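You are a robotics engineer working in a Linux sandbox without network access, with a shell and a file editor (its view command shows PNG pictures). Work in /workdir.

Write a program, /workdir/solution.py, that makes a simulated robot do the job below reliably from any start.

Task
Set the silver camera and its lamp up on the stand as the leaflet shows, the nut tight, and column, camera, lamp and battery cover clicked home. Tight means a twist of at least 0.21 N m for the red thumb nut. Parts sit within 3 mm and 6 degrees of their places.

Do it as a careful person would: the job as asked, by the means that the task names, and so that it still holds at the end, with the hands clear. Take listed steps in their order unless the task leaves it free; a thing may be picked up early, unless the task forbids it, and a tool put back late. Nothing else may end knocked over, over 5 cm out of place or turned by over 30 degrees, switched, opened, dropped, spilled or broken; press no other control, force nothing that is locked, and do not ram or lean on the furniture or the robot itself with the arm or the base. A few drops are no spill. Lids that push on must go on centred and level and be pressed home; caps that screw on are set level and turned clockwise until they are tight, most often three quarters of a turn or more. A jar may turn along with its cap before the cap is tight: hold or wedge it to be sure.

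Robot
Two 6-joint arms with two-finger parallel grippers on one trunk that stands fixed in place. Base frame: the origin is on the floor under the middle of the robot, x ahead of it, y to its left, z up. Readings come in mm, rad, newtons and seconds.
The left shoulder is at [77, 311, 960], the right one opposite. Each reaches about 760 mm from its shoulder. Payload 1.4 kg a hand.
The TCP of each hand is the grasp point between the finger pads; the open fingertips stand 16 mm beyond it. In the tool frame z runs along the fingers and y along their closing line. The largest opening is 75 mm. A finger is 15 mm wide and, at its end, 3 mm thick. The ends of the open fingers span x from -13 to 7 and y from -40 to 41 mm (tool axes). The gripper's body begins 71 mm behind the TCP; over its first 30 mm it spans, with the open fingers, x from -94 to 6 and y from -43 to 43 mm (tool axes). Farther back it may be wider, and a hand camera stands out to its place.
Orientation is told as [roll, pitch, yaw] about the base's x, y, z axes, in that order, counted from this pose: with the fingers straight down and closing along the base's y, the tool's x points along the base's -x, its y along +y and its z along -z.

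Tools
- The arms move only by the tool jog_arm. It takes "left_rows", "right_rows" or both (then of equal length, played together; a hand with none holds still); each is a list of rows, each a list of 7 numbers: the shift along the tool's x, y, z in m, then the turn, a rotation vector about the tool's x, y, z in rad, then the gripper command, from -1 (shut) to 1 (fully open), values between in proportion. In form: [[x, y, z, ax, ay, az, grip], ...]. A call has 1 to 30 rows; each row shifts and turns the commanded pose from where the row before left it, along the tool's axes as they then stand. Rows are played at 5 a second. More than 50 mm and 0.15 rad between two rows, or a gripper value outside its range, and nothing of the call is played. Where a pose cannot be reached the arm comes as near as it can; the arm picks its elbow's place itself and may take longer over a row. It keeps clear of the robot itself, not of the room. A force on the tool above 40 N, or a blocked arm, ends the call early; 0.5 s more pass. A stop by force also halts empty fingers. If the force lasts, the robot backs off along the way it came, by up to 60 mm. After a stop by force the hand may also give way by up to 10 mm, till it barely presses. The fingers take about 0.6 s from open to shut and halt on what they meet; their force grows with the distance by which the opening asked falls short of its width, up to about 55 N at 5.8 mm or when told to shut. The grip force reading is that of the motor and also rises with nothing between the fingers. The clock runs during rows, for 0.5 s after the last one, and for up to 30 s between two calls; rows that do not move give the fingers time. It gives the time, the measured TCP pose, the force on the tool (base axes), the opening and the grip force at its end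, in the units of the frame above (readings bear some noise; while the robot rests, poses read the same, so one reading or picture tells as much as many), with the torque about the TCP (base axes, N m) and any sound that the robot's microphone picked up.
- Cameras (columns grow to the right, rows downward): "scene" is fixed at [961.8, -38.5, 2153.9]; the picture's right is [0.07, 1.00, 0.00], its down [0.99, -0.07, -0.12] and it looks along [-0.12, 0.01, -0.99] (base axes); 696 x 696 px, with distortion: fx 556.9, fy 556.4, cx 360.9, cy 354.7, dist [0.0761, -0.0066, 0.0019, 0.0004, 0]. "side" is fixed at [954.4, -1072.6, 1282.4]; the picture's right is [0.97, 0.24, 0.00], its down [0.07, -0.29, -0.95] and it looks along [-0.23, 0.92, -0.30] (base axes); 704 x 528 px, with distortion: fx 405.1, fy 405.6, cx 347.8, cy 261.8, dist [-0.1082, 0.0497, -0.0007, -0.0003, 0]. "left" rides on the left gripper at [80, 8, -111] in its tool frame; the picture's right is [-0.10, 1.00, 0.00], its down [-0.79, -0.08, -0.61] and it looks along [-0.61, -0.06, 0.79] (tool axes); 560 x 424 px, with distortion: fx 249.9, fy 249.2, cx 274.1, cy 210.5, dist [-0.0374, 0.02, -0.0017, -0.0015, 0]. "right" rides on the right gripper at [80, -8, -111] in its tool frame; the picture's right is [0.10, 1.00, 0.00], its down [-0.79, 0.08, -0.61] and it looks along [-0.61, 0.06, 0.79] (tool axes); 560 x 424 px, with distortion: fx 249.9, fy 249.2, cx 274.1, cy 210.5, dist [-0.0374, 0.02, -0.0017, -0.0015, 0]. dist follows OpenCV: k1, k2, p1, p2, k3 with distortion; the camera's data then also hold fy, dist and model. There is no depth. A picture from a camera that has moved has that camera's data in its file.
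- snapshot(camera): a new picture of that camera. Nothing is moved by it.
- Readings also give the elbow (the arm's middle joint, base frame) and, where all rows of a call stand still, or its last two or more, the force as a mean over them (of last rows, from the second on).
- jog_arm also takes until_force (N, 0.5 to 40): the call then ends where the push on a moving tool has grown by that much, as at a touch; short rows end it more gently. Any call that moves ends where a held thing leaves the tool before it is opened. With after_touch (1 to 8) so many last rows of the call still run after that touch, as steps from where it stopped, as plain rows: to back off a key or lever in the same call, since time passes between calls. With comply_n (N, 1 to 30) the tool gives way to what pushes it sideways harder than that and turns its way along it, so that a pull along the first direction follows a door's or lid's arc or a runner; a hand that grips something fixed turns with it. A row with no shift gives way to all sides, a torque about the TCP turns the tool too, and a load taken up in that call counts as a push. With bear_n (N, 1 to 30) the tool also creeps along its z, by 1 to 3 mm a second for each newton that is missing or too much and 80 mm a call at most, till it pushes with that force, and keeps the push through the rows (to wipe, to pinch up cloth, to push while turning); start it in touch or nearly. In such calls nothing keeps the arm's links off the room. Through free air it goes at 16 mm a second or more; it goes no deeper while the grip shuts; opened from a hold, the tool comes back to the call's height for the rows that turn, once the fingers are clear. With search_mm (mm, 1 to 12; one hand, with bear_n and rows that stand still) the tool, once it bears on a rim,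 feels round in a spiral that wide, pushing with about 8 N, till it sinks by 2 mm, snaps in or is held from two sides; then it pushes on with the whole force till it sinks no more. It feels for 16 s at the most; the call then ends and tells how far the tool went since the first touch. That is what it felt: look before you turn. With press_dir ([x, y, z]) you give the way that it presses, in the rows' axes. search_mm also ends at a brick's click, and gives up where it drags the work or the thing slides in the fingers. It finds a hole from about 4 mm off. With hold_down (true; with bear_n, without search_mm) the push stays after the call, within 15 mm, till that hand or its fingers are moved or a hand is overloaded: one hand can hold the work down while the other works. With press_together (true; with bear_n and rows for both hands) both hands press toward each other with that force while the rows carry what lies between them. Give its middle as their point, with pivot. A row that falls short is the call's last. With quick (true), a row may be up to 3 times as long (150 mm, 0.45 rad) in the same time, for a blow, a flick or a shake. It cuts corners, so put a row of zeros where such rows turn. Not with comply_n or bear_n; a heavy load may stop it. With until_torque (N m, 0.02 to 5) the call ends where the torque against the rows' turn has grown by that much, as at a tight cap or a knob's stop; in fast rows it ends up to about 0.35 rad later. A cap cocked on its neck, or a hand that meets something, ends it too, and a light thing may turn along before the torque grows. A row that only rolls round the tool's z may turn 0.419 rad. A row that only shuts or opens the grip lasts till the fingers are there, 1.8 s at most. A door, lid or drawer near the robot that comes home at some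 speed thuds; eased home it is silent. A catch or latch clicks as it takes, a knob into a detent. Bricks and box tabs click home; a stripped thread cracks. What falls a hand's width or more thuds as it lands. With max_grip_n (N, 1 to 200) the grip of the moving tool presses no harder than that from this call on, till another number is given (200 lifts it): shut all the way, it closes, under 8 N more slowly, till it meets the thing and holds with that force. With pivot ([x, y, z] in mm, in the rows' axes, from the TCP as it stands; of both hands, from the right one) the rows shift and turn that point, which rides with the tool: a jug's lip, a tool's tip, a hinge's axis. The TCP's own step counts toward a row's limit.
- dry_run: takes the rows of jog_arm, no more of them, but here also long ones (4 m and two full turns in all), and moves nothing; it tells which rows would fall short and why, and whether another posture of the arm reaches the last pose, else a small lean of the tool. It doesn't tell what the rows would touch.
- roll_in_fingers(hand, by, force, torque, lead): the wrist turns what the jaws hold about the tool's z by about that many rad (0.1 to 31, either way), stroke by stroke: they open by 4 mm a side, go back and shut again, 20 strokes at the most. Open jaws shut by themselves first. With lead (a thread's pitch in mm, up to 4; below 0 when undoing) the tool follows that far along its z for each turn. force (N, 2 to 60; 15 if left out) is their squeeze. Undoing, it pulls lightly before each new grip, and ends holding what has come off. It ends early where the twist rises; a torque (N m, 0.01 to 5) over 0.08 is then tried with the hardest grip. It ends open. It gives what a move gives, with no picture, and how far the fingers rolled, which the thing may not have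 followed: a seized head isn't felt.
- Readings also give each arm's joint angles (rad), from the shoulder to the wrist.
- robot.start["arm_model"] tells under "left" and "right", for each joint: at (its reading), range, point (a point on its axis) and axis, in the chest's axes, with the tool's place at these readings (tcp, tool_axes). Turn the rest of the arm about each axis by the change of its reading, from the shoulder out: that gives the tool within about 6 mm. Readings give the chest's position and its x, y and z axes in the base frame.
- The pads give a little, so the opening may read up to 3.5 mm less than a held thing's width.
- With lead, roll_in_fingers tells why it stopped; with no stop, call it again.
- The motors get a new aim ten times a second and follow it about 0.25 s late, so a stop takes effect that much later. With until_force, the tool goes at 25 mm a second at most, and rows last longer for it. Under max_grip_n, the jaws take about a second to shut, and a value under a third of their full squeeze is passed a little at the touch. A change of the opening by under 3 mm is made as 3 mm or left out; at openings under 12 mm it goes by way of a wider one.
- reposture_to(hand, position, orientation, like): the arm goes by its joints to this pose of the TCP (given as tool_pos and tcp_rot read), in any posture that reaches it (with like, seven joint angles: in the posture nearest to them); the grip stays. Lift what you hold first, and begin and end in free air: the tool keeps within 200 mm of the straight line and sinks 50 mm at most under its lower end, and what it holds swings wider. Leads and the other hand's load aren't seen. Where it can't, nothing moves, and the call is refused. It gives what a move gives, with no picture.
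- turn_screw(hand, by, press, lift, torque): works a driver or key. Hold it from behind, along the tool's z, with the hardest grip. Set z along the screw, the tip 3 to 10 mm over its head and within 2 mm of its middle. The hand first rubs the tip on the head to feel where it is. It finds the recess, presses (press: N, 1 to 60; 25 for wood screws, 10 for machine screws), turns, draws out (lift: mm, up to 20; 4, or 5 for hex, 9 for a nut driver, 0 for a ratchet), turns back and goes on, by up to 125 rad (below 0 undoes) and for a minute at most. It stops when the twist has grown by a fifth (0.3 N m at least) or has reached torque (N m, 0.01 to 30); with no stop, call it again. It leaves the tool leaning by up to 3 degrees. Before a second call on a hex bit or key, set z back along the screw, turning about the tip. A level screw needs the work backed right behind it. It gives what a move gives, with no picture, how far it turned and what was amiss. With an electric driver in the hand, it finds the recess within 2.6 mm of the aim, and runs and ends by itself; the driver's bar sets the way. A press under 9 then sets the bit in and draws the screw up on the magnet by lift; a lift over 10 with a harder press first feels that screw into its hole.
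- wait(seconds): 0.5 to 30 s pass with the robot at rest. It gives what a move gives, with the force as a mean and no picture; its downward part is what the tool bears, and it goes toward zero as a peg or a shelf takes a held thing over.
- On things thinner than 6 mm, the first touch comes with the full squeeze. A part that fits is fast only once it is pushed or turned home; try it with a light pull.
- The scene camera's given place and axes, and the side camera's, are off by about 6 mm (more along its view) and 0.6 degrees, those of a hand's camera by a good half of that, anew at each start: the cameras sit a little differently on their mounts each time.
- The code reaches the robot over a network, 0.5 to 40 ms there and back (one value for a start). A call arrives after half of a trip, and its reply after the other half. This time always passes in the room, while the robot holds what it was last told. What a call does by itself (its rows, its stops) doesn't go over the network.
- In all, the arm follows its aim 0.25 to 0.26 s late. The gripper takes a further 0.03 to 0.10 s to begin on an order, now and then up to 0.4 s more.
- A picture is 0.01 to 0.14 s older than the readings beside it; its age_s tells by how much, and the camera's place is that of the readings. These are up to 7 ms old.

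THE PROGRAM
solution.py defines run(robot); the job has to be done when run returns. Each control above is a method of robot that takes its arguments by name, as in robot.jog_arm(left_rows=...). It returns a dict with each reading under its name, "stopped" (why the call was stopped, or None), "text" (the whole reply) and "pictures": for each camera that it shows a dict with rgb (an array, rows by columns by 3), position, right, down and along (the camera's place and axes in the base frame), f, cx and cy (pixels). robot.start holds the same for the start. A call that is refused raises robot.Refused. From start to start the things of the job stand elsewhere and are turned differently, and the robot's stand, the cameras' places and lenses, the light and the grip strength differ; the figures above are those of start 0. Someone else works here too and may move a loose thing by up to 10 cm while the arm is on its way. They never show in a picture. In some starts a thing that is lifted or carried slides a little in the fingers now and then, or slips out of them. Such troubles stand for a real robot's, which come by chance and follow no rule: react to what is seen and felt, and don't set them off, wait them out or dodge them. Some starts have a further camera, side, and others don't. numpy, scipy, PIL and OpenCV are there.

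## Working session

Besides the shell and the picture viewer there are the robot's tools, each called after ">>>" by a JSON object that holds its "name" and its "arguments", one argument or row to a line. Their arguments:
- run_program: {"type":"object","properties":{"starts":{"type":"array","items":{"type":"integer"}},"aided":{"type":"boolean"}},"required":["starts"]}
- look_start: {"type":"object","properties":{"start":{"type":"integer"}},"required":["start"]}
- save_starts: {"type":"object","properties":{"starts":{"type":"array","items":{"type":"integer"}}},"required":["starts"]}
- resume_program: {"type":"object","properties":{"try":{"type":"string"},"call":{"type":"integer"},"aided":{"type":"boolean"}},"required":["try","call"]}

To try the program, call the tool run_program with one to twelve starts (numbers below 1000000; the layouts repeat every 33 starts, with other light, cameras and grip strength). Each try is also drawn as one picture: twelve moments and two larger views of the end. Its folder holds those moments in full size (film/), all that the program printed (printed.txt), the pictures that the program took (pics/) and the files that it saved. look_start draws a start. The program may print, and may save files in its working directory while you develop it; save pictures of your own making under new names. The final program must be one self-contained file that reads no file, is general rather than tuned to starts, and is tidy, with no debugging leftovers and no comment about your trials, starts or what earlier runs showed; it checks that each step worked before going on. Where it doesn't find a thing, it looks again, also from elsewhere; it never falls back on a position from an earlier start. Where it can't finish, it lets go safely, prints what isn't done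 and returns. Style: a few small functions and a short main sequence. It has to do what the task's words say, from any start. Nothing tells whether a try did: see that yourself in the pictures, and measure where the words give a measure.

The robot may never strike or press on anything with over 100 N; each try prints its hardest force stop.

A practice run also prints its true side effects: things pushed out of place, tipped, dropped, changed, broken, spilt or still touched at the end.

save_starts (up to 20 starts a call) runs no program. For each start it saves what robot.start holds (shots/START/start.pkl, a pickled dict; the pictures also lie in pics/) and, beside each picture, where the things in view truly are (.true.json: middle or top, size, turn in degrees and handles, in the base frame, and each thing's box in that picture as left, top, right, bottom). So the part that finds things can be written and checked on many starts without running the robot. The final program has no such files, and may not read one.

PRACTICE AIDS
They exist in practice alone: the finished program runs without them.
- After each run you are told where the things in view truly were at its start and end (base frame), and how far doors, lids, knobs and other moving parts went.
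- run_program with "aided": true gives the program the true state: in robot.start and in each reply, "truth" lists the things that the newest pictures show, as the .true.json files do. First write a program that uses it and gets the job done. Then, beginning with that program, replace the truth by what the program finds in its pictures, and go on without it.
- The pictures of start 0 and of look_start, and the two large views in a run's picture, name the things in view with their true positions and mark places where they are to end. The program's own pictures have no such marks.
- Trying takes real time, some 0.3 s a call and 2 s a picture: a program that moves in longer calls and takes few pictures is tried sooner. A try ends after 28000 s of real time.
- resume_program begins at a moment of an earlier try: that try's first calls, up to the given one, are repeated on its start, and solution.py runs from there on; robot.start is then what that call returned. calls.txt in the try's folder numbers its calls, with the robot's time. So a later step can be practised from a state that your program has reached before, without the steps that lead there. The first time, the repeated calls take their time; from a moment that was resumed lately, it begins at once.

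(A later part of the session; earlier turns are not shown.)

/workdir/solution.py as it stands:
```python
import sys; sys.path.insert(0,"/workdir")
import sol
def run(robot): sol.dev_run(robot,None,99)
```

```bash
cd /workdir && cat src/l_moves.py src/k_grasp.py
```

```text
# ---------------------------------------------------------------- moving about

Hold = collections.namedtuple('Hold', 'arm T width meeting', defaults=[None])


class Trouble(Exception):
    """A step did not work as it should."""


def require(condition, what):
    if not condition:
        raise Trouble(what)


def obstacles(bench, *but):
    """Everything that stands in the way, the arms apart."""
    return FURNITURE + bench.scenery + [(p.shape, p.place()) for p in bench.parts if p not in but]


def go(bench, arm, q, extra=(), alone=False):
    """Move through free air to a posture; the other arm makes room if it must and may."""
    if clearance(carrying(arm, arm.q[None]), obstacles(bench, arm.held))[0] > 5:
        arm.resync()
    doubt = np.sqrt(np.trace(bench.belief.relative(bench.foot if bench.foot.known else None, arm)[2][:3, :3]))
    for margin in (20 + min(doubt, 20), 12):
        legs = plan_path(arm, q, obstacles(bench, arm.held) + body(arm.other) + list(extra), margin)
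        if legs:
            break
        if not (alone or arm.other.held):
            park(bench, arm.other)
    require(legs, 'no free way for the %s arm' % arm.side)
    log('   go', arm.side, round(margin), [len(leg) for leg in legs])
    arm.parked = False
    path = [q for leg in legs for i, q in enumerate(leg) if i % 3 == 0 or min(i, len(leg) - 1 - i) < 3]
    require(not arm.follow(path, hold=2)['stopped'], 'the %s arm was stopped' % arm.side)


def park(bench, arm):
    if not arm.parked:
        arm.parked, side = True, np.sign(arm.chain.points[0, 1])
        go(bench, arm, arm.solve(shift(270, 350 * side, 1050) @ turn(Y, -20) @ FINGERS_DOWN)[0])
        arm.parked = True


def settle_in_fingers(arm, part, hold):
    """The pads have centred and squared the part; it rides on the hand from now on."""
    slip = twist_of(inv(part.place() @ hold) @ arm.place()) * [1, 0, 1, 0, 1, 0]
    T = inv(hold @ expand(slip))
    part.reset(arm, T, np.zeros((6, 6)))
    part.loosen(part.sliding(1.2) + spread(.3, .3, .3, .8, .8, .8))
    arm.held, part.handled = part, True


def must_see(bench, part, *arms):
    """Look at a part that is about to be touched; if it should show but does not, it has to be looked for."""
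    root = part.root()
    subject = root if root is bench.foot else part
    for _ in range(2):
        seen = doubted = False
        for arm in arms:
            view = bench.look(arm, True)
            seen |= root.known == SURE and any(p is part or p.root() is subject for p in view.seen)
            doubted |= root.known != SURE
            root.known = SURE
        if seen:
            return
        for arm in arms:
            arm.doubt(.6)
    if doubted or not root.parent and subject is not bench.foot:
        (root if doubted else subject).known = ROUGH
    raise Trouble('the %s is not seen where it was' % part.name)


def approach(bench, arm, part, hold, opening):
    """Line the fingers up just short of a part, then slide them in until they are at the hold."""
    def target(short):
        return part.place() @ hold @ shift(z=-short)

    def reach(short, tolerance, tries):
        arm.line(target(short), step=7)
        arm.settle(target(short), tolerance=tolerance, tries=tries)
        return abs(inv(target(short)) @ arm.place())[:3, 3].max() < 4

    shorts = np.arange(14, 38, 2)
    gaps = clearance(hand_clouds(arm.side, np.array([target(s) for s in shorts]), max(opening - 14, 0)), [(part.shape, part.place())])
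    entry, snug = shorts[min((gaps < 4).sum(), len(shorts) - 1)], opening == 75
    sweep = np.linspace(arm.opening, opening, 8)
    if clearance(hand_clouds(arm.side, np.tile(arm.place(), (8, 1, 1)), sweep), obstacles(bench)).min() < 6:
        park(bench, arm)
    arm.set_grip(opening)
    go(bench, arm, arm.solve(target(45))[0])
    for _ in range(3):
        must_see(bench, part, arm)
        reach(entry, (3, 2, 3, 3, 3, 3), 2)
        bench.look(arm)
        hand = hand_clouds(arm.side, target(0)[None], opening)
        if part.root().known != SURE or clearance(hand, hand_obstacles(arm.other.side, arm.other.place(), arm.other.opening))[0] < 1:
            arm.line(target(45), step=10)
            raise Trouble('the %s has moved' % part.name)
        arm.settle(target(entry), tolerance=(2.5, .8, 2.5, 1.5, 2, 1.5) if snug else (3, 2, 3, 3, 3, 3))
        if (not snug or reach(entry - 10, (2.5, 1.5, 2.5, 3, 3, 3), 2)) and reach(0, (1.5, 1.2, 1.3, 2, 2.5, 2.5), 5):
            log('   at grip', entry, sc(inv(target(0)) @ arm.place()), arm.wrench[:3])
            return
        log('   BLOCKED', sc(inv(target(0)) @ arm.place()), arm.wrench[:3])
        arm.line(target(45), step=10)
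        part.jostle(5)
    raise Trouble('the fingers do not get round the %s' % part.name)


def withdraw(arm):
    """Open the fingers a little and draw them back."""
    arm.set_grip(eased(max(arm.width, arm.opening if arm.grip == -1 else 0)))
    arm.line(arm.place() @ shift(z=-40), step=10, hold=2)


def filled(arm):
    """Whether the shut fingers stand as far apart as the thing they should hold is wide."""
    return -4.5 < arm.opening - arm.width < 3.5


def close_on(arm, part, width, force):
    arm.width = width
    arm.close_gently(width)
    arm.set_grip(0, max_grip_n=force)
    log('   gripped', part.name, arm.opening, arm.squeeze, arm.wrench[:3])
    if not filled(arm):
        withdraw(arm)
        part.jostle(5)
        raise Trouble('the fingers missed the %s' % part.name)


def grip(bench, arm, part, hold, width):
    approach(bench, arm, part, hold, wide(width))
    close_on(arm, part, width, 200)
    settle_in_fingers(arm, part, hold)


def check_held(bench, arm):
    """See how the part sits in the fingers; it may have slid or dropped since the last look."""
    part = arm.held
    part.loosen(part.sliding(1))
    if filled(arm) and (part in bench.look(arm).seen or arm.opening > 1.5 or part in bench.look(arm).seen):
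        return
    part.lay(part.place(), MISSING)
    arm.held = None
    raise Trouble('the %s has left the fingers' % part.name)


def pick_up(bench, part, hold):
    arm = hold.arm
    park(bench, arm.other)
    lift = part.seat.clear if part.parent is part.seat.base else 35
    grip(bench, arm, part, hold.T, hold.width)
    arm.line(shift(z=lift) @ arm.place(), step=5, hold=2)
    check_held(bench, arm)


def let_go(arm, base):
    arm.held.attach(base)
    arm.held = None
    arm.command([arm.q + arm.neutral()])
    withdraw(arm)


def free_spot(bench, part, hold, extra=(), anyhow=False):
    """A pose on the table for a part so held, among the others but clear of them and of the bracket's rest, or None."""
    x, y, _ = bench.foot.centre()
    others = obstacles(bench, part) + list(extra) + [block(0, x - 80, y - 130, y + 160, 0, TABLE + 14)]
    tilts = [tilt for tilt, _ in KINDS[part.name].rests if abs(tilt[2, :3]).max() > .99]
    tilts += [tilt for tilt, _ in UP + FACES + SIDES + OVERTURNED if anyhow and np.ptp(apply(tilt, part.shape.corners)[:, 2]) < 75]
    for tilt in tilts:
        spots = RANDOM.dirichlet([.1] * len(bench.spots), 4000) @ bench.spots + RANDOM.uniform([0, -70], [50, 70], (4000, 2))
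        poses = np.array([shift(*spot) @ turn(Z, RANDOM.uniform(0, 360)) for spot in spots]) @ resting(part.shape, tilt)
        room = clearance([(PART_CLOUDS[part.name], poses)], others[1:], 70)
        poses, room = poses[room > 15], room[room > 15]
        costs = ease_of(hold.arm, poses @ hold.T, np.full(len(poses), wide(hold.width)), [up(1), back(45), up(35)], others) - room / 30
        if np.isfinite(costs).any():
            return poses[costs.argmin()]
    return None


def put_down(bench, arm, T=None):
    """Set the held part on the table."""
    part = arm.held
    T = free_spot(bench, part, Hold(arm, inv(part.T), arm.width), anyhow=True) if T is None else T
    require(T is not None, 'no room to put the %s down' % part.name)
    park(bench, arm.other)
    go(bench, arm, arm.solve(up(35)(T) @ inv(part.T))[0])
    bench.look(arm, True)
    arm.line(up(3)(T) @ inv(part.T), step=6)
    arm.settle(up(3)(T), part.T, tolerance=(4, 4, 2, 2, 2, 2), tries=3)
    arm.bear(up(-2)(T), part.T, -2 * Z)
    let_go(arm, None)
    part.lay(T, ROUGH)
# ---------------------------------------------------------------- grasps

PAD = np.array([(x, 0, z) for z in np.arange(-12, 16.5, 2) for x in np.arange(6, -26, -2) if x > -9.4 - .7 * (11 - z)])
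FINGERTIP = shift(z=-12)

# For each part: the axis that the fingers close along, the width there, and places for the fingertips.
HOLDS = {
    'column': [(X, 22, [(0, 0, z) for z in (25, 55, 78, 90)]), (Y, 16, [(0, 0, z) for z in (25, 55, 78, 90)])],
    'bracket': [(Y, 36, [(x, 0, z) for x in (0, -14, 14, -32, 32) for z in (1, 9)]),
                (Z, 9, [(x, y, 4.5) for x in (-28, 28) for y in (-3, 3)])],
    'nut': [(X, 30, [(0, y, 10) for y in (-4, 0, 4)])],
    'lamp': [(X, 69.5, [(0, y, z) for y in (1, 6) for z in (20, 40, 52, 58, 62)]),
             (Y, 29, [(x, .4, z) for x in (-12, -6, 0, 6, 12) for z in (50, 57)]),
             (Z, 70, [(x, y, 35) for x in (-24, 0, 24) for y in (-4, 2)])],
    'camera': [(Y, 31, [(-18, 0, 44), (-18, 0, 36), (-25, 0, 42), (-30, 0, 30), (40, 0, 45)]),
               (Z, 57.7, [(x, y, 28.8) for x in (-16, 0, 16, 30) for y in (-4, 2)])],
    'cover': [(Y, 26, [(x, 0, z) for x in (-16, -5, 0, 5, 16) for z in (7.3, 9.3, 11.3)]),
              (X, 58, [(0, y, z) for y in (-4, 0, 4) for z in (7.3, 9.3, 11.3, 12.8)]), (Z, 13.6, [(x, 0, 6.8) for x in (-16, 0, 16)])],
    'battery': [(X, 14, [(0, y, z) for y in (0, 3) for z in (10, 24, 34, 39)])],
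    'filter': [(Y, 3, [(-3, 0, 73), (3, 0, 73), (-22, 0, 50), (22, 0, 50)]), (X, 21, [(0, y, 73) for y in (-3, 3)]), (X, 64, [(0, 0, 35)])],
    'diffuser': [(Y, 3, [(-3, 0, 88), (3, 0, 88), (-22, 0, 50), (22, 0, 50)]), (X, 21, [(0, y, 86) for y in (-3, 3)]), (X, 64, [(0, 0, 35)])],
}
LENS = 32.7
LAST_RESORT = {'camera': [(rotation(Y * a * DEG) @ X, LENS, [(11.7, y, 27.3) for y in (-25.8, -27.5)]) for a in range(0, 180, 15)]}
SYMMETRY = {'column': 2, 'cover': 2, 'filter': 2, 'diffuser': 2, **ROUND}


def turns_of(name):
    """The turns about its own axis that leave a part looking the same."""
    count = SYMMETRY.get(name, 1)
    return np.array([turn(Z, 360 * k / count) for k in range(count)])


class Grasps:
    """Ways to hold a part: tool poses in the part's frame, with the width held and a cost for a poor hold."""

    def __init__(self, name, desperate):
        shape, found = SHAPES[name], []
        for axis, width, tips in HOLDS[name] + LAST_RESORT.get(name, []) * desperate:
            across = X if axis is Y else Y
            frames = [pose(tip, np.c_[np.cross(way * axis, across), way * axis, across]) @ turn(Y, a) @ FINGERTIP
                      for tip in tips for way in (1, -1) for a in np.arange(0, 360, 7.5)]
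            found += [(T, width) for T in frames]
        T, width = map(np.array, zip(*found))
        part = [(shape, np.eye(4))]
        free = np.min([clearance(hand_clouds('left', T @ shift(z=-back), wide(width)), part, 4) for back in (0, 15, 35)], 0)
        fits = (free > 1) & (clearance(hand_clouds('left', T, width + 2), part, 4) > .3)
        fits[fits] = clearance(hand_clouds('left', T[fits] @ shift(z=-33), wide(width[fits]) - 14), part, 4) > 2
        T, width, free = (a[fits] for a in (T, width, free))
        pads = [(PAD + Y * side * width[:, None, None] / 2) @ T[:, :3, :3].transpose(0, 2, 1) + T[:, None, :3, 3] for side in (1, -1)]
        touch = np.all([shape.gap(p.reshape(-1, 3)).reshape(len(T), -1) < 1.2 for p in pads], 0)
        area = touch.sum(1)
        centre = np.einsum('nk,nki->ni', touch, (pads[0] + pads[1]) / 2) / area.clip(min=1)[:, None]
        brushes = np.any([clearance(hand_clouds('left', T @ shift(x), width + 2), part, 4) < .3 for x in (-2.5, 2.5)], 0)
        cost = (2.5 / np.sqrt(area.clip(min=1)) + .1 * (4 - free) + .9 * (width > 65) + .8 * brushes
                + .015 * np.linalg.norm(centre[:, :2], axis=1))
        self.T, self.width, self.centre, self.cost = (a[area >= 4] for a in (T, width, centre, cost))


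def wide(width):
    """The opening with which to come at a part."""
    return np.minimum(np.maximum(width + 16, 22), 75)


def eased(width):
    """The opening with which to leave a part."""
    return np.minimum(np.maximum(width + 9, 14), 75)


GRASPS = functools.lru_cache(None)(Grasps)


def ease_of(arm, T, opening, moves, obstacles, least=2.4):
    """The cost of having the tool at each pose T, and at these moves from it; infinite without the least gap (mm)."""
    poses = [move(T) for move in moves]
    postures, slack = map(np.array, zip(*[arm.solve(P) for P in poses]))
    cost = np.where(slack.min(0) > .025 + .02 * least, 2 * (.25 - slack.min(0)).clip(min=0), np.inf)
    gap = np.full(len(T), 12.)
    for q in postures:
        ok = np.isfinite(cost) & (gap > least)
        gap[ok] = np.minimum(gap[ok], clearance(arm_clouds(arm, q[ok], opening[ok]), obstacles, 12, least))
    return np.where(gap > least, cost + .04 * (12 - gap), np.inf)


def back(distance):
    return lambda T: T @ shift(z=-distance)


def up(distance):
    return lambda T: shift(z=distance) @ T
```

```bash
cd /workdir && cat build.py && python build.py && wc solution.py && python -m pyflakes solution.py 2>&1 | head; grep -n "log(\|_CALLS\|sc(" solution.py | head; sed -n 1,60p solution.py
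```

```text
"""build.py [dev]: join the modules into solution.py, without the development logging."""
import ast,glob,sys,re
text='\n\n'.join(open(f).read().strip('\n')+'\n' for f in sorted(glob.glob('/workdir/src/[a-y]_*.py')))
def is_log(n):
    if isinstance(n,ast.Expr) and isinstance(n.value,ast.Call) and getattr(n.value.func,'id','') in('log','debug_picture'): return True
    return isinstance(n,ast.If) and not n.orelse and all(map(is_log,n.body))
drop=set()
for n in ast.walk(ast.parse(text)):
    if isinstance(n,ast.stmt) and is_log(n): drop|=set(range(n.lineno,n.end_lineno+1))
text='\n'.join(l for i,l in enumerate(text.split('\n'),1) if i not in drop).replace('; first = len(felt)','')
text=open('/workdir/src/header.txt').read()+text
names={n.id for n in ast.walk(ast.parse(text)) if isinstance(n,ast.Name)}
assert not names&{'log','sc','debug_picture','_CALLS','VERBOSE','open'},names&{'log','sc','debug_picture','_CALLS','VERBOSE','open'}
open('/workdir/final.py','w').write(text)
if 'keep' not in sys.argv: open('/workdir/solution.py','w').write(text)
print(len(text.split('\n')),'lines')
2451 lines
  2450  15274 119438 solution.py
python3.13: No module named pyflakes
107:def disc(diameter, x=0, y=0, n=20):
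240:# Ranges of log(red / green), of log(blue / green) and of a third of log(brightness / the table's brightness).
284:            logs, (low, high) = np.log(self.rgb + 4), np.transpose(TONES[name])
451:    s.prism(disc(5.6), 117, 130)
463:    s.prism(disc(29.8), 3.8, 16.8)
464:    s.prism(disc(23), 0, 3.8, top=0)
465:    s.mark(disc(7.5), 16.8)
471:        s.mark(disc(16.6, 15 * side), 70)
482:    s.prism(disc(43.9, 11.7, 27.3), 15.7, 19.8, FRONT)
483:    s.prism(disc(32.7, 11.7, 27.3), 19.8, 28.7, FRONT)
"""Set up the photo stand as its leaflet shows.

Every part is found by fitting a model of its edges to the pictures, and one Kalman filter keeps the poses of parts,
hands and cameras together. Each part is picked up (changing hands where the reach asks for it), lined up over its
seat while the other hand's camera watches, pushed home and looked at again. The main sequence is run(), at the end.
"""
import collections
import contextlib
import functools
import itertools
import operator

import cv2
import numpy as np
from scipy.spatial import ConvexHull
from scipy.spatial.distance import cdist
from scipy.spatial.transform import Rotation

DEG = np.pi / 180
X, Y, Z = np.eye(3)
first_item = operator.itemgetter(0)


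# ---------------------------------------------------------------- poses (4 x 4, mm)

def pose(p=(0, 0, 0), R=None):
    T = np.eye(4)
    T[:3, 3] = p
    if R is not None:
        T[:3, :3] = R
    return T


def shift(x=0, y=0, z=0):
    return pose((x, y, z))


def rotation(vector):
    return cv2.Rodrigues(np.asarray(vector, float))[0]


def rotvec(R):
    return Rotation.from_matrix(R[:3, :3]).as_rotvec()


def turn(axis, degrees):
    return pose(R=rotation(np.asarray(axis) * degrees * DEG))


def inv(T):
    return pose(-T[:3, :3].T @ T[:3, 3], T[:3, :3].T)


def apply(T, points):
    return np.asarray(points) @ T[:3, :3].T + T[:3, 3]


def expand(twist):
    return pose(twist[:3], rotation(twist[3:]))
```

>>> {"name": "run_program", "arguments": {
  "starts": [106,107,108,109,110,111]
}}

```text
start 106: the program ran to its end; ended at 1667 s after 992 calls; force stops 0; side effects: none; picture: runs/064_start106/film.png
truly, at the start (base frame, mm): photo stand foot middle [516.0, 20.0, 782.0], turned -102.0 degrees; camera bracket middle [362.0, 30.0, 777.0], turned -86.0 degrees; green battery middle [369.0, -352.0, 785.0], turned 103.0 degrees; green battery middle [330.0, -126.0, 785.0], turned 140.0 degrees; amber filter middle [419.0, -169.0, 807.0], turned -86.0 degrees; white diffuser middle [428.0, -258.0, 816.0], turned -86.0 degrees; square column middle [499.0, -148.0, 831.0], turned -86.0 degrees; red thumb nut middle [339.0, 200.0, 768.0], turned -138.0 degrees; silver camera middle [544.0, 203.0, 782.0], turned 0.0 degrees; black photo lamp middle [432.0, 216.0, 795.0], turned -117.0 degrees; blue battery cover middle [352.0, 280.0, 766.0], turned 107.0 degrees; bracket rest middle [398.0, 35.0, 767.0], turned -86.0 degrees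; blue washing bowl middle [540.0, -480.0, 801.0], turned 0.0 degrees; camera parts holder middle [458.0, -211.0, 771.0], turned -86.0 degrees
truly, at the end (base frame, mm): photo stand foot middle [515.0, 20.0, 782.0], turned -102.0 degrees; camera bracket middle [515.0, 20.0, 891.0], turned -102.0 degrees; green battery middle [506.0, -24.0, 944.0], turned 158.0 degrees; green battery middle [499.0, -53.0, 944.0], turned -160.0 degrees; amber filter middle [483.0, -35.0, 938.0], turned -102.0 degrees; white diffuser middle [475.0, -34.0, 946.0], turned -102.0 degrees; square column middle [515.0, 20.0, 837.0], turned -103.0 degrees; red thumb nut middle [515.0, 20.0, 900.0], turned 177.0 degrees; silver camera middle [523.0, 88.0, 921.0], turned -102.0 degrees; black photo lamp middle [494.0, -37.0, 926.0], turned -102.0 degrees; blue battery cover middle [503.0, -39.0, 968.0], turned 78.0 degrees; camera parts holder middle [459.0, -211.0, 771.0], turned -86.0 degrees; blue washing bowl middle [540.0, -480.0, 801.0], turned 0.0 degrees; photo stand leaflet middle [605.0, 478.0, 893.0], turned -48.0 degrees
Trouble: the bracket cannot be brought to its place as it lay.
The camera and its lamp are set up.

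start 107: the program ran to its end; ended at 1478 s after 912 calls; force stops 0; side effects: none; picture: runs/064_start107/film.png
truly, at the start (base frame, mm): photo stand foot middle [511.0, 58.0, 782.0], turned -80.0 degrees; camera bracket middle [368.0, 78.0, 782.0], turned -94.0 degrees; green battery middle [582.0, -73.0, 785.0], turned 56.0 degrees; green battery middle [366.0, -298.0, 785.0], turned -147.0 degrees; amber filter middle [405.0, -130.0, 807.0], turned -90.0 degrees; white diffuser middle [408.0, -220.0, 816.0], turned -90.0 degrees; square column middle [486.0, -115.0, 831.0], turned -90.0 degrees; red thumb nut middle [394.0, 252.0, 768.0], turned 117.0 degrees; silver camera middle [537.0, 244.0, 790.0], turned -90.0 degrees; black photo lamp middle [468.0, 281.0, 795.0], turned -97.0 degrees; blue battery cover middle [354.0, 329.0, 766.0], turned 85.0 degrees; bracket rest middle [368.0, 78.0, 767.0], turned -94.0 degrees; blue washing bowl middle [540.0, -430.0, 801.0], turned 0.0 degrees; camera parts holder middle [441.0, -175.0, 771.0], turned -90.0 degrees; photo stand leaflet middle [605.0, 528.0, 893.0], turned -48.0 degrees
truly, at the end (base frame, mm): photo stand foot middle [511.0, 58.0, 782.0], turned -80.0 degrees; camera bracket middle [511.0, 58.0, 891.0], turned -81.0 degrees; green battery middle [523.0, -16.0, 944.0], turned 41.0 degrees; green battery middle [518.0, 14.0, 944.0], turned -29.0 degrees; amber filter middle [500.0, -5.0, 938.0], turned -81.0 degrees; white diffuser middle [493.0, -6.0, 946.0], turned -81.0 degrees; square column middle [511.0, 58.0, 837.0], turned -81.0 degrees; red thumb nut middle [511.0, 58.0, 900.0], turned 70.0 degrees; silver camera middle [493.0, 124.0, 921.0], turned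 -82.0 degrees; black photo lamp middle [512.0, -2.0, 926.0], turned -81.0 degrees; blue battery cover middle [520.0, -1.0, 968.0], turned -81.0 degrees; camera parts holder middle [441.0, -175.0, 771.0], turned -90.0 degrees; blue washing bowl middle [540.0, -430.0, 801.0], turned 0.0 degrees; bracket rest middle [368.0, 78.0, 767.0], turned -94.0 degrees; photo stand leaflet middle [605.0, 528.0, 893.0], turned -48.0 degrees
The camera and its lamp are set up.

start 108: the program ran to its end; ended at 1627 s after 1019 calls; force stops 0; side effects: none; picture: runs/064_start108/film.png
truly, at the start (base frame, mm): photo stand foot middle [511.0, 8.0, 782.0], turned -78.0 degrees; camera bracket middle [380.0, -21.0, 782.0], turned -85.0 degrees; green battery middle [457.0, -117.0, 785.0], turned -111.0 degrees; green battery middle [357.0, -185.0, 785.0], turned 74.0 degrees; amber filter middle [434.0, -192.0, 807.0], turned -96.0 degrees; white diffuser middle [426.0, -282.0, 816.0], turned -96.0 degrees; square column middle [516.0, -187.0, 831.0], turned -96.0 degrees; red thumb nut middle [590.0, 142.0, 768.0], turned -96.0 degrees; silver camera middle [524.0, 180.0, 782.0], turned 89.0 degrees; black photo lamp middle [446.0, 231.0, 795.0], turned -88.0 degrees; blue battery cover middle [366.0, 191.0, 766.0], turned -46.0 degrees; bracket rest middle [380.0, -21.0, 767.0], turned -85.0 degrees; camera parts holder middle [465.0, -241.0, 771.0], turned -96.0 degrees; photo stand leaflet middle [605.0, 478.0, 893.0], turned -48.0 degrees; blue washing bowl middle [540.0, -480.0, 801.0], turned 0.0 degrees
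truly, at the end (base frame, mm): photo stand foot middle [511.0, 8.0, 782.0], turned -78.0 degrees; camera bracket middle [511.0, 8.0, 891.0], turned -77.0 degrees; green battery middle [521.0, -36.0, 944.0], turned -110.0 degrees; green battery middle [528.0, -65.0, 944.0], turned 157.0 degrees; amber filter middle [506.0, -55.0, 938.0], turned -77.0 degrees; white diffuser middle [498.0, -57.0, 946.0], turned -77.0 degrees; square column middle [511.0, 8.0, 837.0], turned -78.0 degrees; red thumb nut middle [511.0, 8.0, 900.0], turned -160.0 degrees; silver camera middle [489.0, 73.0, 921.0], turned -79.0 degrees; black photo lamp middle [516.0, -52.0, 926.0], turned -77.0 degrees; blue battery cover middle [525.0, -50.0, 968.0], turned -76.0 degrees; camera parts holder middle [465.0, -241.0, 771.0], turned -96.0 degrees; blue washing bowl middle [540.0, -480.0, 801.0], turned 0.0 degrees; photo stand leaflet middle [605.0, 478.0, 893.0], turned -48.0 degrees; bracket rest middle [380.0, -21.0, 767.0], turned -85.0 degrees
The camera and its lamp are set up.

start 109: the program ran to its end; ended at 1551 s after 930 calls; force stops 0; side effects: none; picture: runs/064_start109/film.png
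truly, at the start (base frame, mm): photo stand foot middle [519.0, -92.0, 782.0], turned -101.0 degrees; camera bracket middle [397.0, -103.0, 782.0], turned -84.0 degrees; green battery middle [507.0, -217.0, 785.0], turned -3.0 degrees; green battery middle [504.0, -438.0, 785.0], turned 49.0 degrees; amber filter middle [401.0, -292.0, 807.0], turned -94.0 degrees; white diffuser middle [397.0, -381.0, 816.0], turned -94.0 degrees; square column middle [483.0, -282.0, 831.0], turned -94.0 degrees; red thumb nut middle [448.0, 57.0, 768.0], turned 115.0 degrees; silver camera middle [541.0, 89.0, 782.0], turned -152.0 degrees; black photo lamp middle [442.0, 140.0, 795.0], turned -90.0 degrees; blue battery cover middle [351.0, 249.0, 766.0], turned 65.0 degrees; bracket rest middle [397.0, -103.0, 767.0], turned -84.0 degrees; camera parts holder middle [434.0, -339.0, 771.0], turned -94.0 degrees; photo stand leaflet middle [608.0, 386.0, 893.0], turned -49.0 degrees; glass cake dome middle [770.0, -230.0, 862.0], turned 0.0 degrees
truly, at the end (base frame, mm): photo stand foot middle [519.0, -92.0, 782.0], turned -101.0 degrees; camera bracket middle [519.0, -92.0, 891.0], turned -99.0 degrees; green battery middle [512.0, -136.0, 944.0], turned -25.0 degrees; green battery middle [508.0, -166.0, 944.0], turned -177.0 degrees; amber filter middle [490.0, -148.0, 938.0], turned -99.0 degrees; white diffuser middle [482.0, -146.0, 946.0], turned -99.0 degrees; square column middle [519.0, -92.0, 837.0], turned -101.0 degrees; red thumb nut middle [519.0, -92.0, 900.0], turned 32.0 degrees; silver camera middle [523.0, -23.0, 921.0], turned -99.0 degrees; black photo lamp middle [501.0, -150.0, 926.0], turned -99.0 degrees; blue battery cover middle [510.0, -151.0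, 968.0], turned 81.0 degrees; camera parts holder middle [434.0, -339.0, 771.0], turned -94.0 degrees; photo stand leaflet middle [608.0, 386.0, 893.0], turned -49.0 degrees; bracket rest middle [397.0, -103.0, 767.0], turned -84.0 degrees; blue washing bowl middle [540.0, -580.0, 801.0], turned 0.0 degrees
The camera and its lamp are set up.

start 110: the program ran to its end; ended at 1896 s after 1071 calls; force stops 0; side effects: none; picture: runs/064_start110/film.png
truly, at the start (base frame, mm): photo stand foot middle [533.0, -102.0, 782.0], turned -93.0 degrees; camera bracket middle [397.0, -23.0, 782.0], turned -107.0 degrees; green battery middle [580.0, -267.0, 785.0], turned 40.0 degrees; green battery middle [373.0, -195.0, 785.0], turned -157.0 degrees; amber filter middle [403.0, -288.0, 807.0], turned -89.0 degrees; white diffuser middle [407.0, -378.0, 816.0], turned -89.0 degrees; square column middle [484.0, -272.0, 831.0], turned -89.0 degrees; red thumb nut middle [356.0, 148.0, 768.0], turned 33.0 degrees; silver camera middle [566.0, 97.0, 790.0], turned -67.0 degrees; black photo lamp middle [434.0, 132.0, 795.0], turned -95.0 degrees; blue battery cover middle [498.0, 85.0, 766.0], turned 88.0 degrees; camera parts holder middle [440.0, -332.0, 771.0], turned -89.0 degrees; bracket rest middle [397.0, -23.0, 767.0], turned -107.0 degrees; photo stand leaflet middle [605.0, 378.0, 893.0], turned -48.0 degrees; glass cake dome middle [770.0, -230.0, 862.0], turned 0.0 degrees
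truly, at the end (base frame, mm): photo stand foot middle [533.0, -102.0, 782.0], turned -93.0 degrees; camera bracket middle [533.0, -102.0, 891.0], turned -92.0 degrees; green battery middle [532.0, -148.0, 944.0], turned 28.0 degrees; green battery middle [530.0, -177.0, 944.0], turned -68.0 degrees; amber filter middle [511.0, -161.0, 938.0], turned -92.0 degrees; white diffuser middle [502.0, -161.0, 946.0], turned -92.0 degrees; square column middle [533.0, -102.0, 837.0], turned -94.0 degrees; red thumb nut middle [533.0, -102.0, 900.0], turned -43.0 degrees; silver camera middle [527.0, -34.0, 921.0], turned -94.0 degrees; black photo lamp middle [522.0, -162.0, 926.0], turned -92.0 degrees; blue battery cover middle [531.0, -162.0, 968.0], turned 88.0 degrees; camera parts holder middle [440.0, -332.0, 771.0], turned -89.0 degrees; photo stand leaflet middle [605.0, 378.0, 893.0], turned -48.0 degrees; blue washing bowl middle [540.0, -580.0, 801.0], turned 0.0 degrees
Trouble: the lamp cannot be brought to its place as it lay.
Trouble: the lamp has left the fingers.
The camera and its lamp are set up.

start 111: the program ran to its end; ended at 1338 s after 752 calls; force stops 0; side effects: none; picture: runs/064_start111/film.png
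truly, at the start (base frame, mm): photo stand foot middle [513.0, 71.0, 782.0], turned -86.0 degrees; camera bracket middle [376.0, 99.0, 782.0], turned -80.0 degrees; green battery middle [436.0, -293.0, 785.0], turned 77.0 degrees; green battery middle [530.0, -271.0, 785.0], turned -105.0 degrees; amber filter middle [477.0, -126.0, 807.0], turned -82.0 degrees; white diffuser middle [493.0, -215.0, 816.0], turned -82.0 degrees; square column middle [556.0, -99.0, 831.0], turned -82.0 degrees; red thumb nut middle [500.0, 250.0, 768.0], turned -98.0 degrees; silver camera middle [568.0, 233.0, 782.0], turned 75.0 degrees; black photo lamp middle [428.0, 260.0, 784.0], turned 2.0 degrees; blue battery cover middle [359.0, 359.0, 766.0], turned 90.0 degrees; blue washing bowl middle [540.0, -430.0, 801.0], turned 0.0 degrees; photo stand leaflet middle [605.0, 528.0, 893.0], turned -48.0 degrees; camera parts holder middle [520.0, -165.0, 771.0], turned -82.0 degrees; bracket rest middle [376.0, 99.0, 767.0], turned -80.0 degrees
truly, at the end (base frame, mm): photo stand foot middle [513.0, 71.0, 782.0], turned -86.0 degrees; camera bracket middle [513.0, 71.0, 891.0], turned -84.0 degrees; green battery middle [436.0, -293.0, 785.0], turned 77.0 degrees; green battery middle [530.0, -271.0, 785.0], turned -105.0 degrees; amber filter middle [477.0, -126.0, 807.0], turned -82.0 degrees; white diffuser middle [493.0, -215.0, 816.0], turned -82.0 degrees; square column middle [513.0, 71.0, 837.0], turned -86.0 degrees; red thumb nut middle [513.0, 71.0, 900.0], turned -148.0 degrees; silver camera middle [568.0, 233.0, 782.0], turned 75.0 degrees; black photo lamp middle [510.0, 10.0, 926.0], turned -84.0 degrees; blue battery cover middle [359.0, 359.0, 766.0],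 turned 90.0 degrees; blue washing bowl middle [540.0, -430.0, 801.0], turned 0.0 degrees; bracket rest middle [376.0, 99.0, 767.0], turned -80.0 degrees; camera parts holder middle [520.0, -165.0, 771.0], turned -82.0 degrees; photo stand leaflet middle [605.0, 528.0, 893.0], turned -48.0 degrees
Trouble: the battery is not seen where it was.
Trouble: the battery is not seen where it was.
Trouble: the battery is not seen where it was.
Trouble: the battery is not seen where it was.
Trouble: the battery is not seen where it was.
Trouble: the battery is not seen where it was.
Trouble: the battery is not seen where it was.
Trouble: the battery is not seen where it was.
Trouble: the battery is not seen where it was.
Trouble: the battery is not seen where it was.
Trouble: the battery is not seen where it was.
Trouble: the battery is not seen where it was.
Not done: the battery, the battery, the cover, the filter, the diffuser, the camera.
```

```bash
cd /workdir && ls runs/064_start111/pics | tail -45 | grep png | tr '\n' ' '; tail -60 runs/064_start111/calls.txt | cut -c1-110 | awk 'NR%3==0'; cat src/i_world.py
```

```text
743_right.png 747_right.png 748_right.png 750_scene.png 753_right.png 756_right.png 760_right.png 761_right.png 763_scene.png 766_right.png 769_right.png 773_right.png 774_right.png 778_scene.png 781_right.png 784_right.png 788_right.png 789_right.png 791_scene.png 794_right.png 797_right.png 801_right.png 802_right.png 695 1204.4 s jog_arm
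698 1210.7 s jog_arm
701 1217.2 s jog_arm
704 1223.5 s jog_arm
707 1229.0 s reposture_to
710 1234.8 s snapshot
713 1244.0 s reposture_to
716 1250.1 s reposture_to
719 1260.2 s jog_arm
722 1266.7 s snapshot
725 1275.6 s jog_arm
728 1279.9 s reposture_to
731 1286.1 s reposture_to
734 1296.3 s jog_arm
737 1301.2 s snapshot
740 1308.1 s snapshot
743 1315.2 s snapshot
746 1322.0 s snapshot
749 1332.1 s jog_arm
752 1338.5 s jog_arm
# ---------------------------------------------------------------- the bench as the robot knows it

ON_TABLE = spread(1, 1, .1, .05, .05, 1)
FIT_FLOOR = spread(.12, .12, .12, .1, .1, .1)
MISSING, ROUGH, SURE = range(3)


class Part(Frame):
    def __init__(self, belief, name):
        super().__init__(belief, None, np.eye(4), np.zeros((6, 6)))
        self.name, self.shape, self.kind = name, SHAPES[name], KINDS[name]
        self.known, self.handled, self.seat = MISSING, False, None

    def centre(self):
        return apply(self.place(), self.shape.middle)

    def root(self):
        return self.parent.root() if isinstance(self.parent, Part) else self

    def sliding(self, slid):
        """The spread of a held part that may have slid by about so many mm between the pads."""
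        return adjoint(inv(self.T)) @ spread(slid, .1 + slid / 20, slid, .3 + slid / 5, 2.5 * slid, .3 + slid / 5) @ adjoint(inv(self.T)).T

    def jostle(self, length):
        """Allow that the part, with what it stands on, has been pushed by about so many mm."""
        root = self.root()
        root.loosen(root.sliding(length / 3) if root.parent else lying(root.name, root.shape, root.T, length, length * .8))

    def lay(self, T, known):
        """Put the part on the table. The foot looks the same both ways round; its front is taken to face the robot."""
        if self.name == 'foot' and T[0, 1] < 0:
            T = T @ turn(Z, 180)
        self.reset(None, T, lying(self.name, self.shape, T, 3, 2))
        self.known = known
        if known == MISSING and self.handled:
            self.kind = self.kind._replace(rests=KINDS[self.name].rests + AFTER_A_FALL.get(self.name, []))


def coloured(picture, part, T, others):
    """Whether a red or blue part, at the pose T in the camera's frame, has its colour wherever the picture is light enough to tell."""
    tone, points = part.kind.tone, apply(T, core(part.shape))
    pixels = picture.project(points[View(picture, np.eye(4), []).shows(points, others)])
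    pixels = pixels[picture.pick(picture.rgb.max(2), pixels) > 55]
    return tone not in ('red', 'blue') or len(pixels) < 8 or picture.pick(picture.tone(tone), pixels).mean() > .12


class Bench:
    def __init__(self, robot):
        self.robot, self.belief, self.scenery, self.spots = robot, Belief(), [], []
        trunk = Frame(self.belief, None, np.eye(4), spread(8, 8, .1, .01, .01, .6))
        self.arms = self.left, self.right = [Arm(robot, trunk, side) for side in ('left', 'right')]
        self.left.other, self.right.other = self.right, self.left
        self.kit = {key: Part(self.belief, key.rstrip('2')) for key in (
            'foot holder bracket lamp camera cover nut battery battery2 column filter diffuser').split()}
        self.foot = self.kit['foot']
        self.scene = Frame(self.belief, None, Picture(robot.start['pictures']['scene']).told, spread(6, 6, 6, .3, .3, .5))
        for name, T in IN_HOLDER.items():
            self.kit[name].reset(self.kit['holder'], T, spread(1, 1, .3, 2.5, 2.5, 1))
            self.kit[name].known = SURE
        for arm in self.arms:
            self.fit_mount(arm, Picture(robot.start['pictures'][arm.side]))

    def known(self, least):
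        return [p for p in self.kit.values() if min(p.known, p.root().known) >= least]

    @property
    def parts(self):
        return self.known(ROUGH)

    def whole(self, part):
        """The shape of a part with all that rides on it."""
        shape = Shape()
        for p in sorted(self.kit.values(), key=lambda p: p is not part):
            if p.rides_on(part):
                shape.add(p.shape, inv(part.place()) @ p.place())
        return shape.done()

    def around(self, *but):
        """What may hide something, but for these parts and what rides on them."""
        return [(shape, T, 1) for shape, T in self.scenery] + [
            (p.shape, p.place(), 1) for p in self.parts if not any(p.rides_on(b) for b in but)]

    def fit_mount(self, arm, picture):
        """Find how the hand camera sits, from the outline of the fingers."""
        fingers = Shape()
        for shape, T in gripper(np.eye(4), arm.opening)[:2]:
            fingers.add(shape, T)
        fingers.done().solids = []
        prior, _, cov = self.belief.relative(arm.camera, arm)
        fit = locate(picture, fingers, prior, cov)
        if fit and fit.quality > .2:
            self.belief.measure(arm.camera, arm, fit.T, fit.info, fit.pull, FIT_FLOOR)

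    def hands(self, own=None, *holders):
        """The hands and arms as things that hide others. Best known are a camera's own hand and the one that holds the part."""
        pieces = [(shape, T, 1.5 if arm in (own, *holders) else 6) for arm in self.arms for shape, T in gripper(arm.place(), arm.opening)]
        return pieces + [(shape, T, 0) for arm in self.arms if arm is not own for shape, T in body(arm)[3:]]

    def occluders(self, camera, but):
        things = [(p.shape, p.place(), -.1 if p.parent in but or any(b.parent is p for b in but) else 1) for p in self.parts if p not in but]
        view = inv(camera.place())
        return [(shape, view @ T, margin) for shape, T, margin in self.hands(camera.parent, *[b.parent for b in but]) + things + self.around(*self.parts)]

    def snapshot(self, name):
        return Picture(self.robot.snapshot(camera=name)['pictures'][name])

    def fit_part(self, picture, camera, part):
        """Fit a part and tell whether it is there. One picture tells little of its distance; a held part may have slid."""
        prior, _, cov = self.belief.relative(camera, part)
        others, ray = self.occluders(camera, [part]), np.r_[part.shape.middle - inv(prior)[:3, 3], 0, 0, 0]
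        along = np.outer(unit(ray), unit(ray))
        fit = locate(picture, part.shape, prior, cov + 2 * FIT_FLOOR, others)
        for slid in (4, 10) if fit and isinstance(part.parent, Arm) else ():
            across = np.linalg.inv(np.linalg.inv(cov + part.sliding(slid)) + along * 25 / slid ** 2)
            wider = fit.merit < .6 - slid / 40 and locate(picture, part.shape, prior, across, others)
            if wider and wider.amount > 25 and wider.quality > max(fit.merit + .15, .33) and coloured(picture, part, wider.T, others):
                log('   SLID', part.name, slid, '%.2f -> %.2f' % (fit.quality, wider.quality), sc(inv(prior) @ wider.T))
                part.loosen(part.sliding(slid))
                fit = wider
        good = (bool(fit) and fit.quality > .28 + .02 * max(20 - fit.amount, 0) and fit.amount > 10 and fit.surprise < 6
                and (isinstance(part.parent, Arm) or fit.quality > .5 or coloured(picture, part, fit.T, others)))
        if fit and fit.amount and (not good or fit.surprise > 2 or part.parent): log('   fit', part.name, good, 'q %.2f n %d s %.1f' % (fit.quality, fit.amount, fit.surprise), twist_of(inv(prior) @ fit.T) / [1, 1, 1, DEG, DEG, DEG])
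        if good:
            self.belief.measure(camera, part, fit.T, fit.info, fit.pull, FIT_FLOOR + along * (ray @ ray) * (.2 / part.shape.radius) ** 2)
        return good

    def extents(self, picture, camera, parts):
        """How much of each part's outline a picture should show, the largest first."""
        sizes = {p: Outline(picture, p.shape, inv(camera.place()) @ p.place(), self.occluders(camera, [p])).weight.sum() for p in parts}
        return {p: sizes[p] for p in sorted(parts, key=sizes.get, reverse=True) if sizes[p] > 10}

    def fit_group(self, picture, camera, least=ROUGH):
        """Find the camera's rough place from all standing parts at once."""
        sizes = self.extents(picture, camera, [p for p in self.known(least) if not p.root().parent])
        if sum(sizes.values()) < 80:
            return False
        anchor, group = next(iter(sizes)), Shape()
        for p in sizes:
            group.add(p.shape, inv(anchor.place()) @ p.place())
        prior, _, cov = self.belief.relative(camera, anchor)
        fit = locate(picture, group.done(), prior, cov, self.occluders(camera, list(sizes)))
        if fit: log('   group', anchor.name, 'q %.2f n %d s %.1f' % (fit.quality, fit.amount, fit.surprise), twist_of(inv(prior) @ fit.T) / [1, 1, 1, DEG, DEG, DEG])
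        if not fit or fit.quality < .2:
            return False
        self.belief.measure(camera, anchor, fit.T, fit.info, fit.pull, spread(1.5, 1.5, 1.5, .5, .5, .5))
        return True

    def look(self, arm, group=False):
        """Take a picture and fit the parts in it. It returns the view, and doubts what should show but does not."""
        picture = self.snapshot(arm.side)
        placed = group and self.fit_group(picture, arm.camera)
        sizes = self.extents(picture, arm.camera, self.known(SURE))
        seen = [p for p in sizes if self.fit_part(picture, arm.camera, p)]
        for root in {p.root() for p in sizes if not p.root().parent}:
            expected, found = (sum(sizes[p] for p in some if p.root() is root) for some in (sizes, seen))
            if expected > 70 and found < .3 * expected:
                log('   DOUBT', root.name)
                root.known = ROUGH
        debug_picture(self, picture, arm.camera)
        view = View(picture, arm.camera.place(), self.hands(arm))
        view.seen, view.placed = seen, placed or bool(seen)
        return view
```

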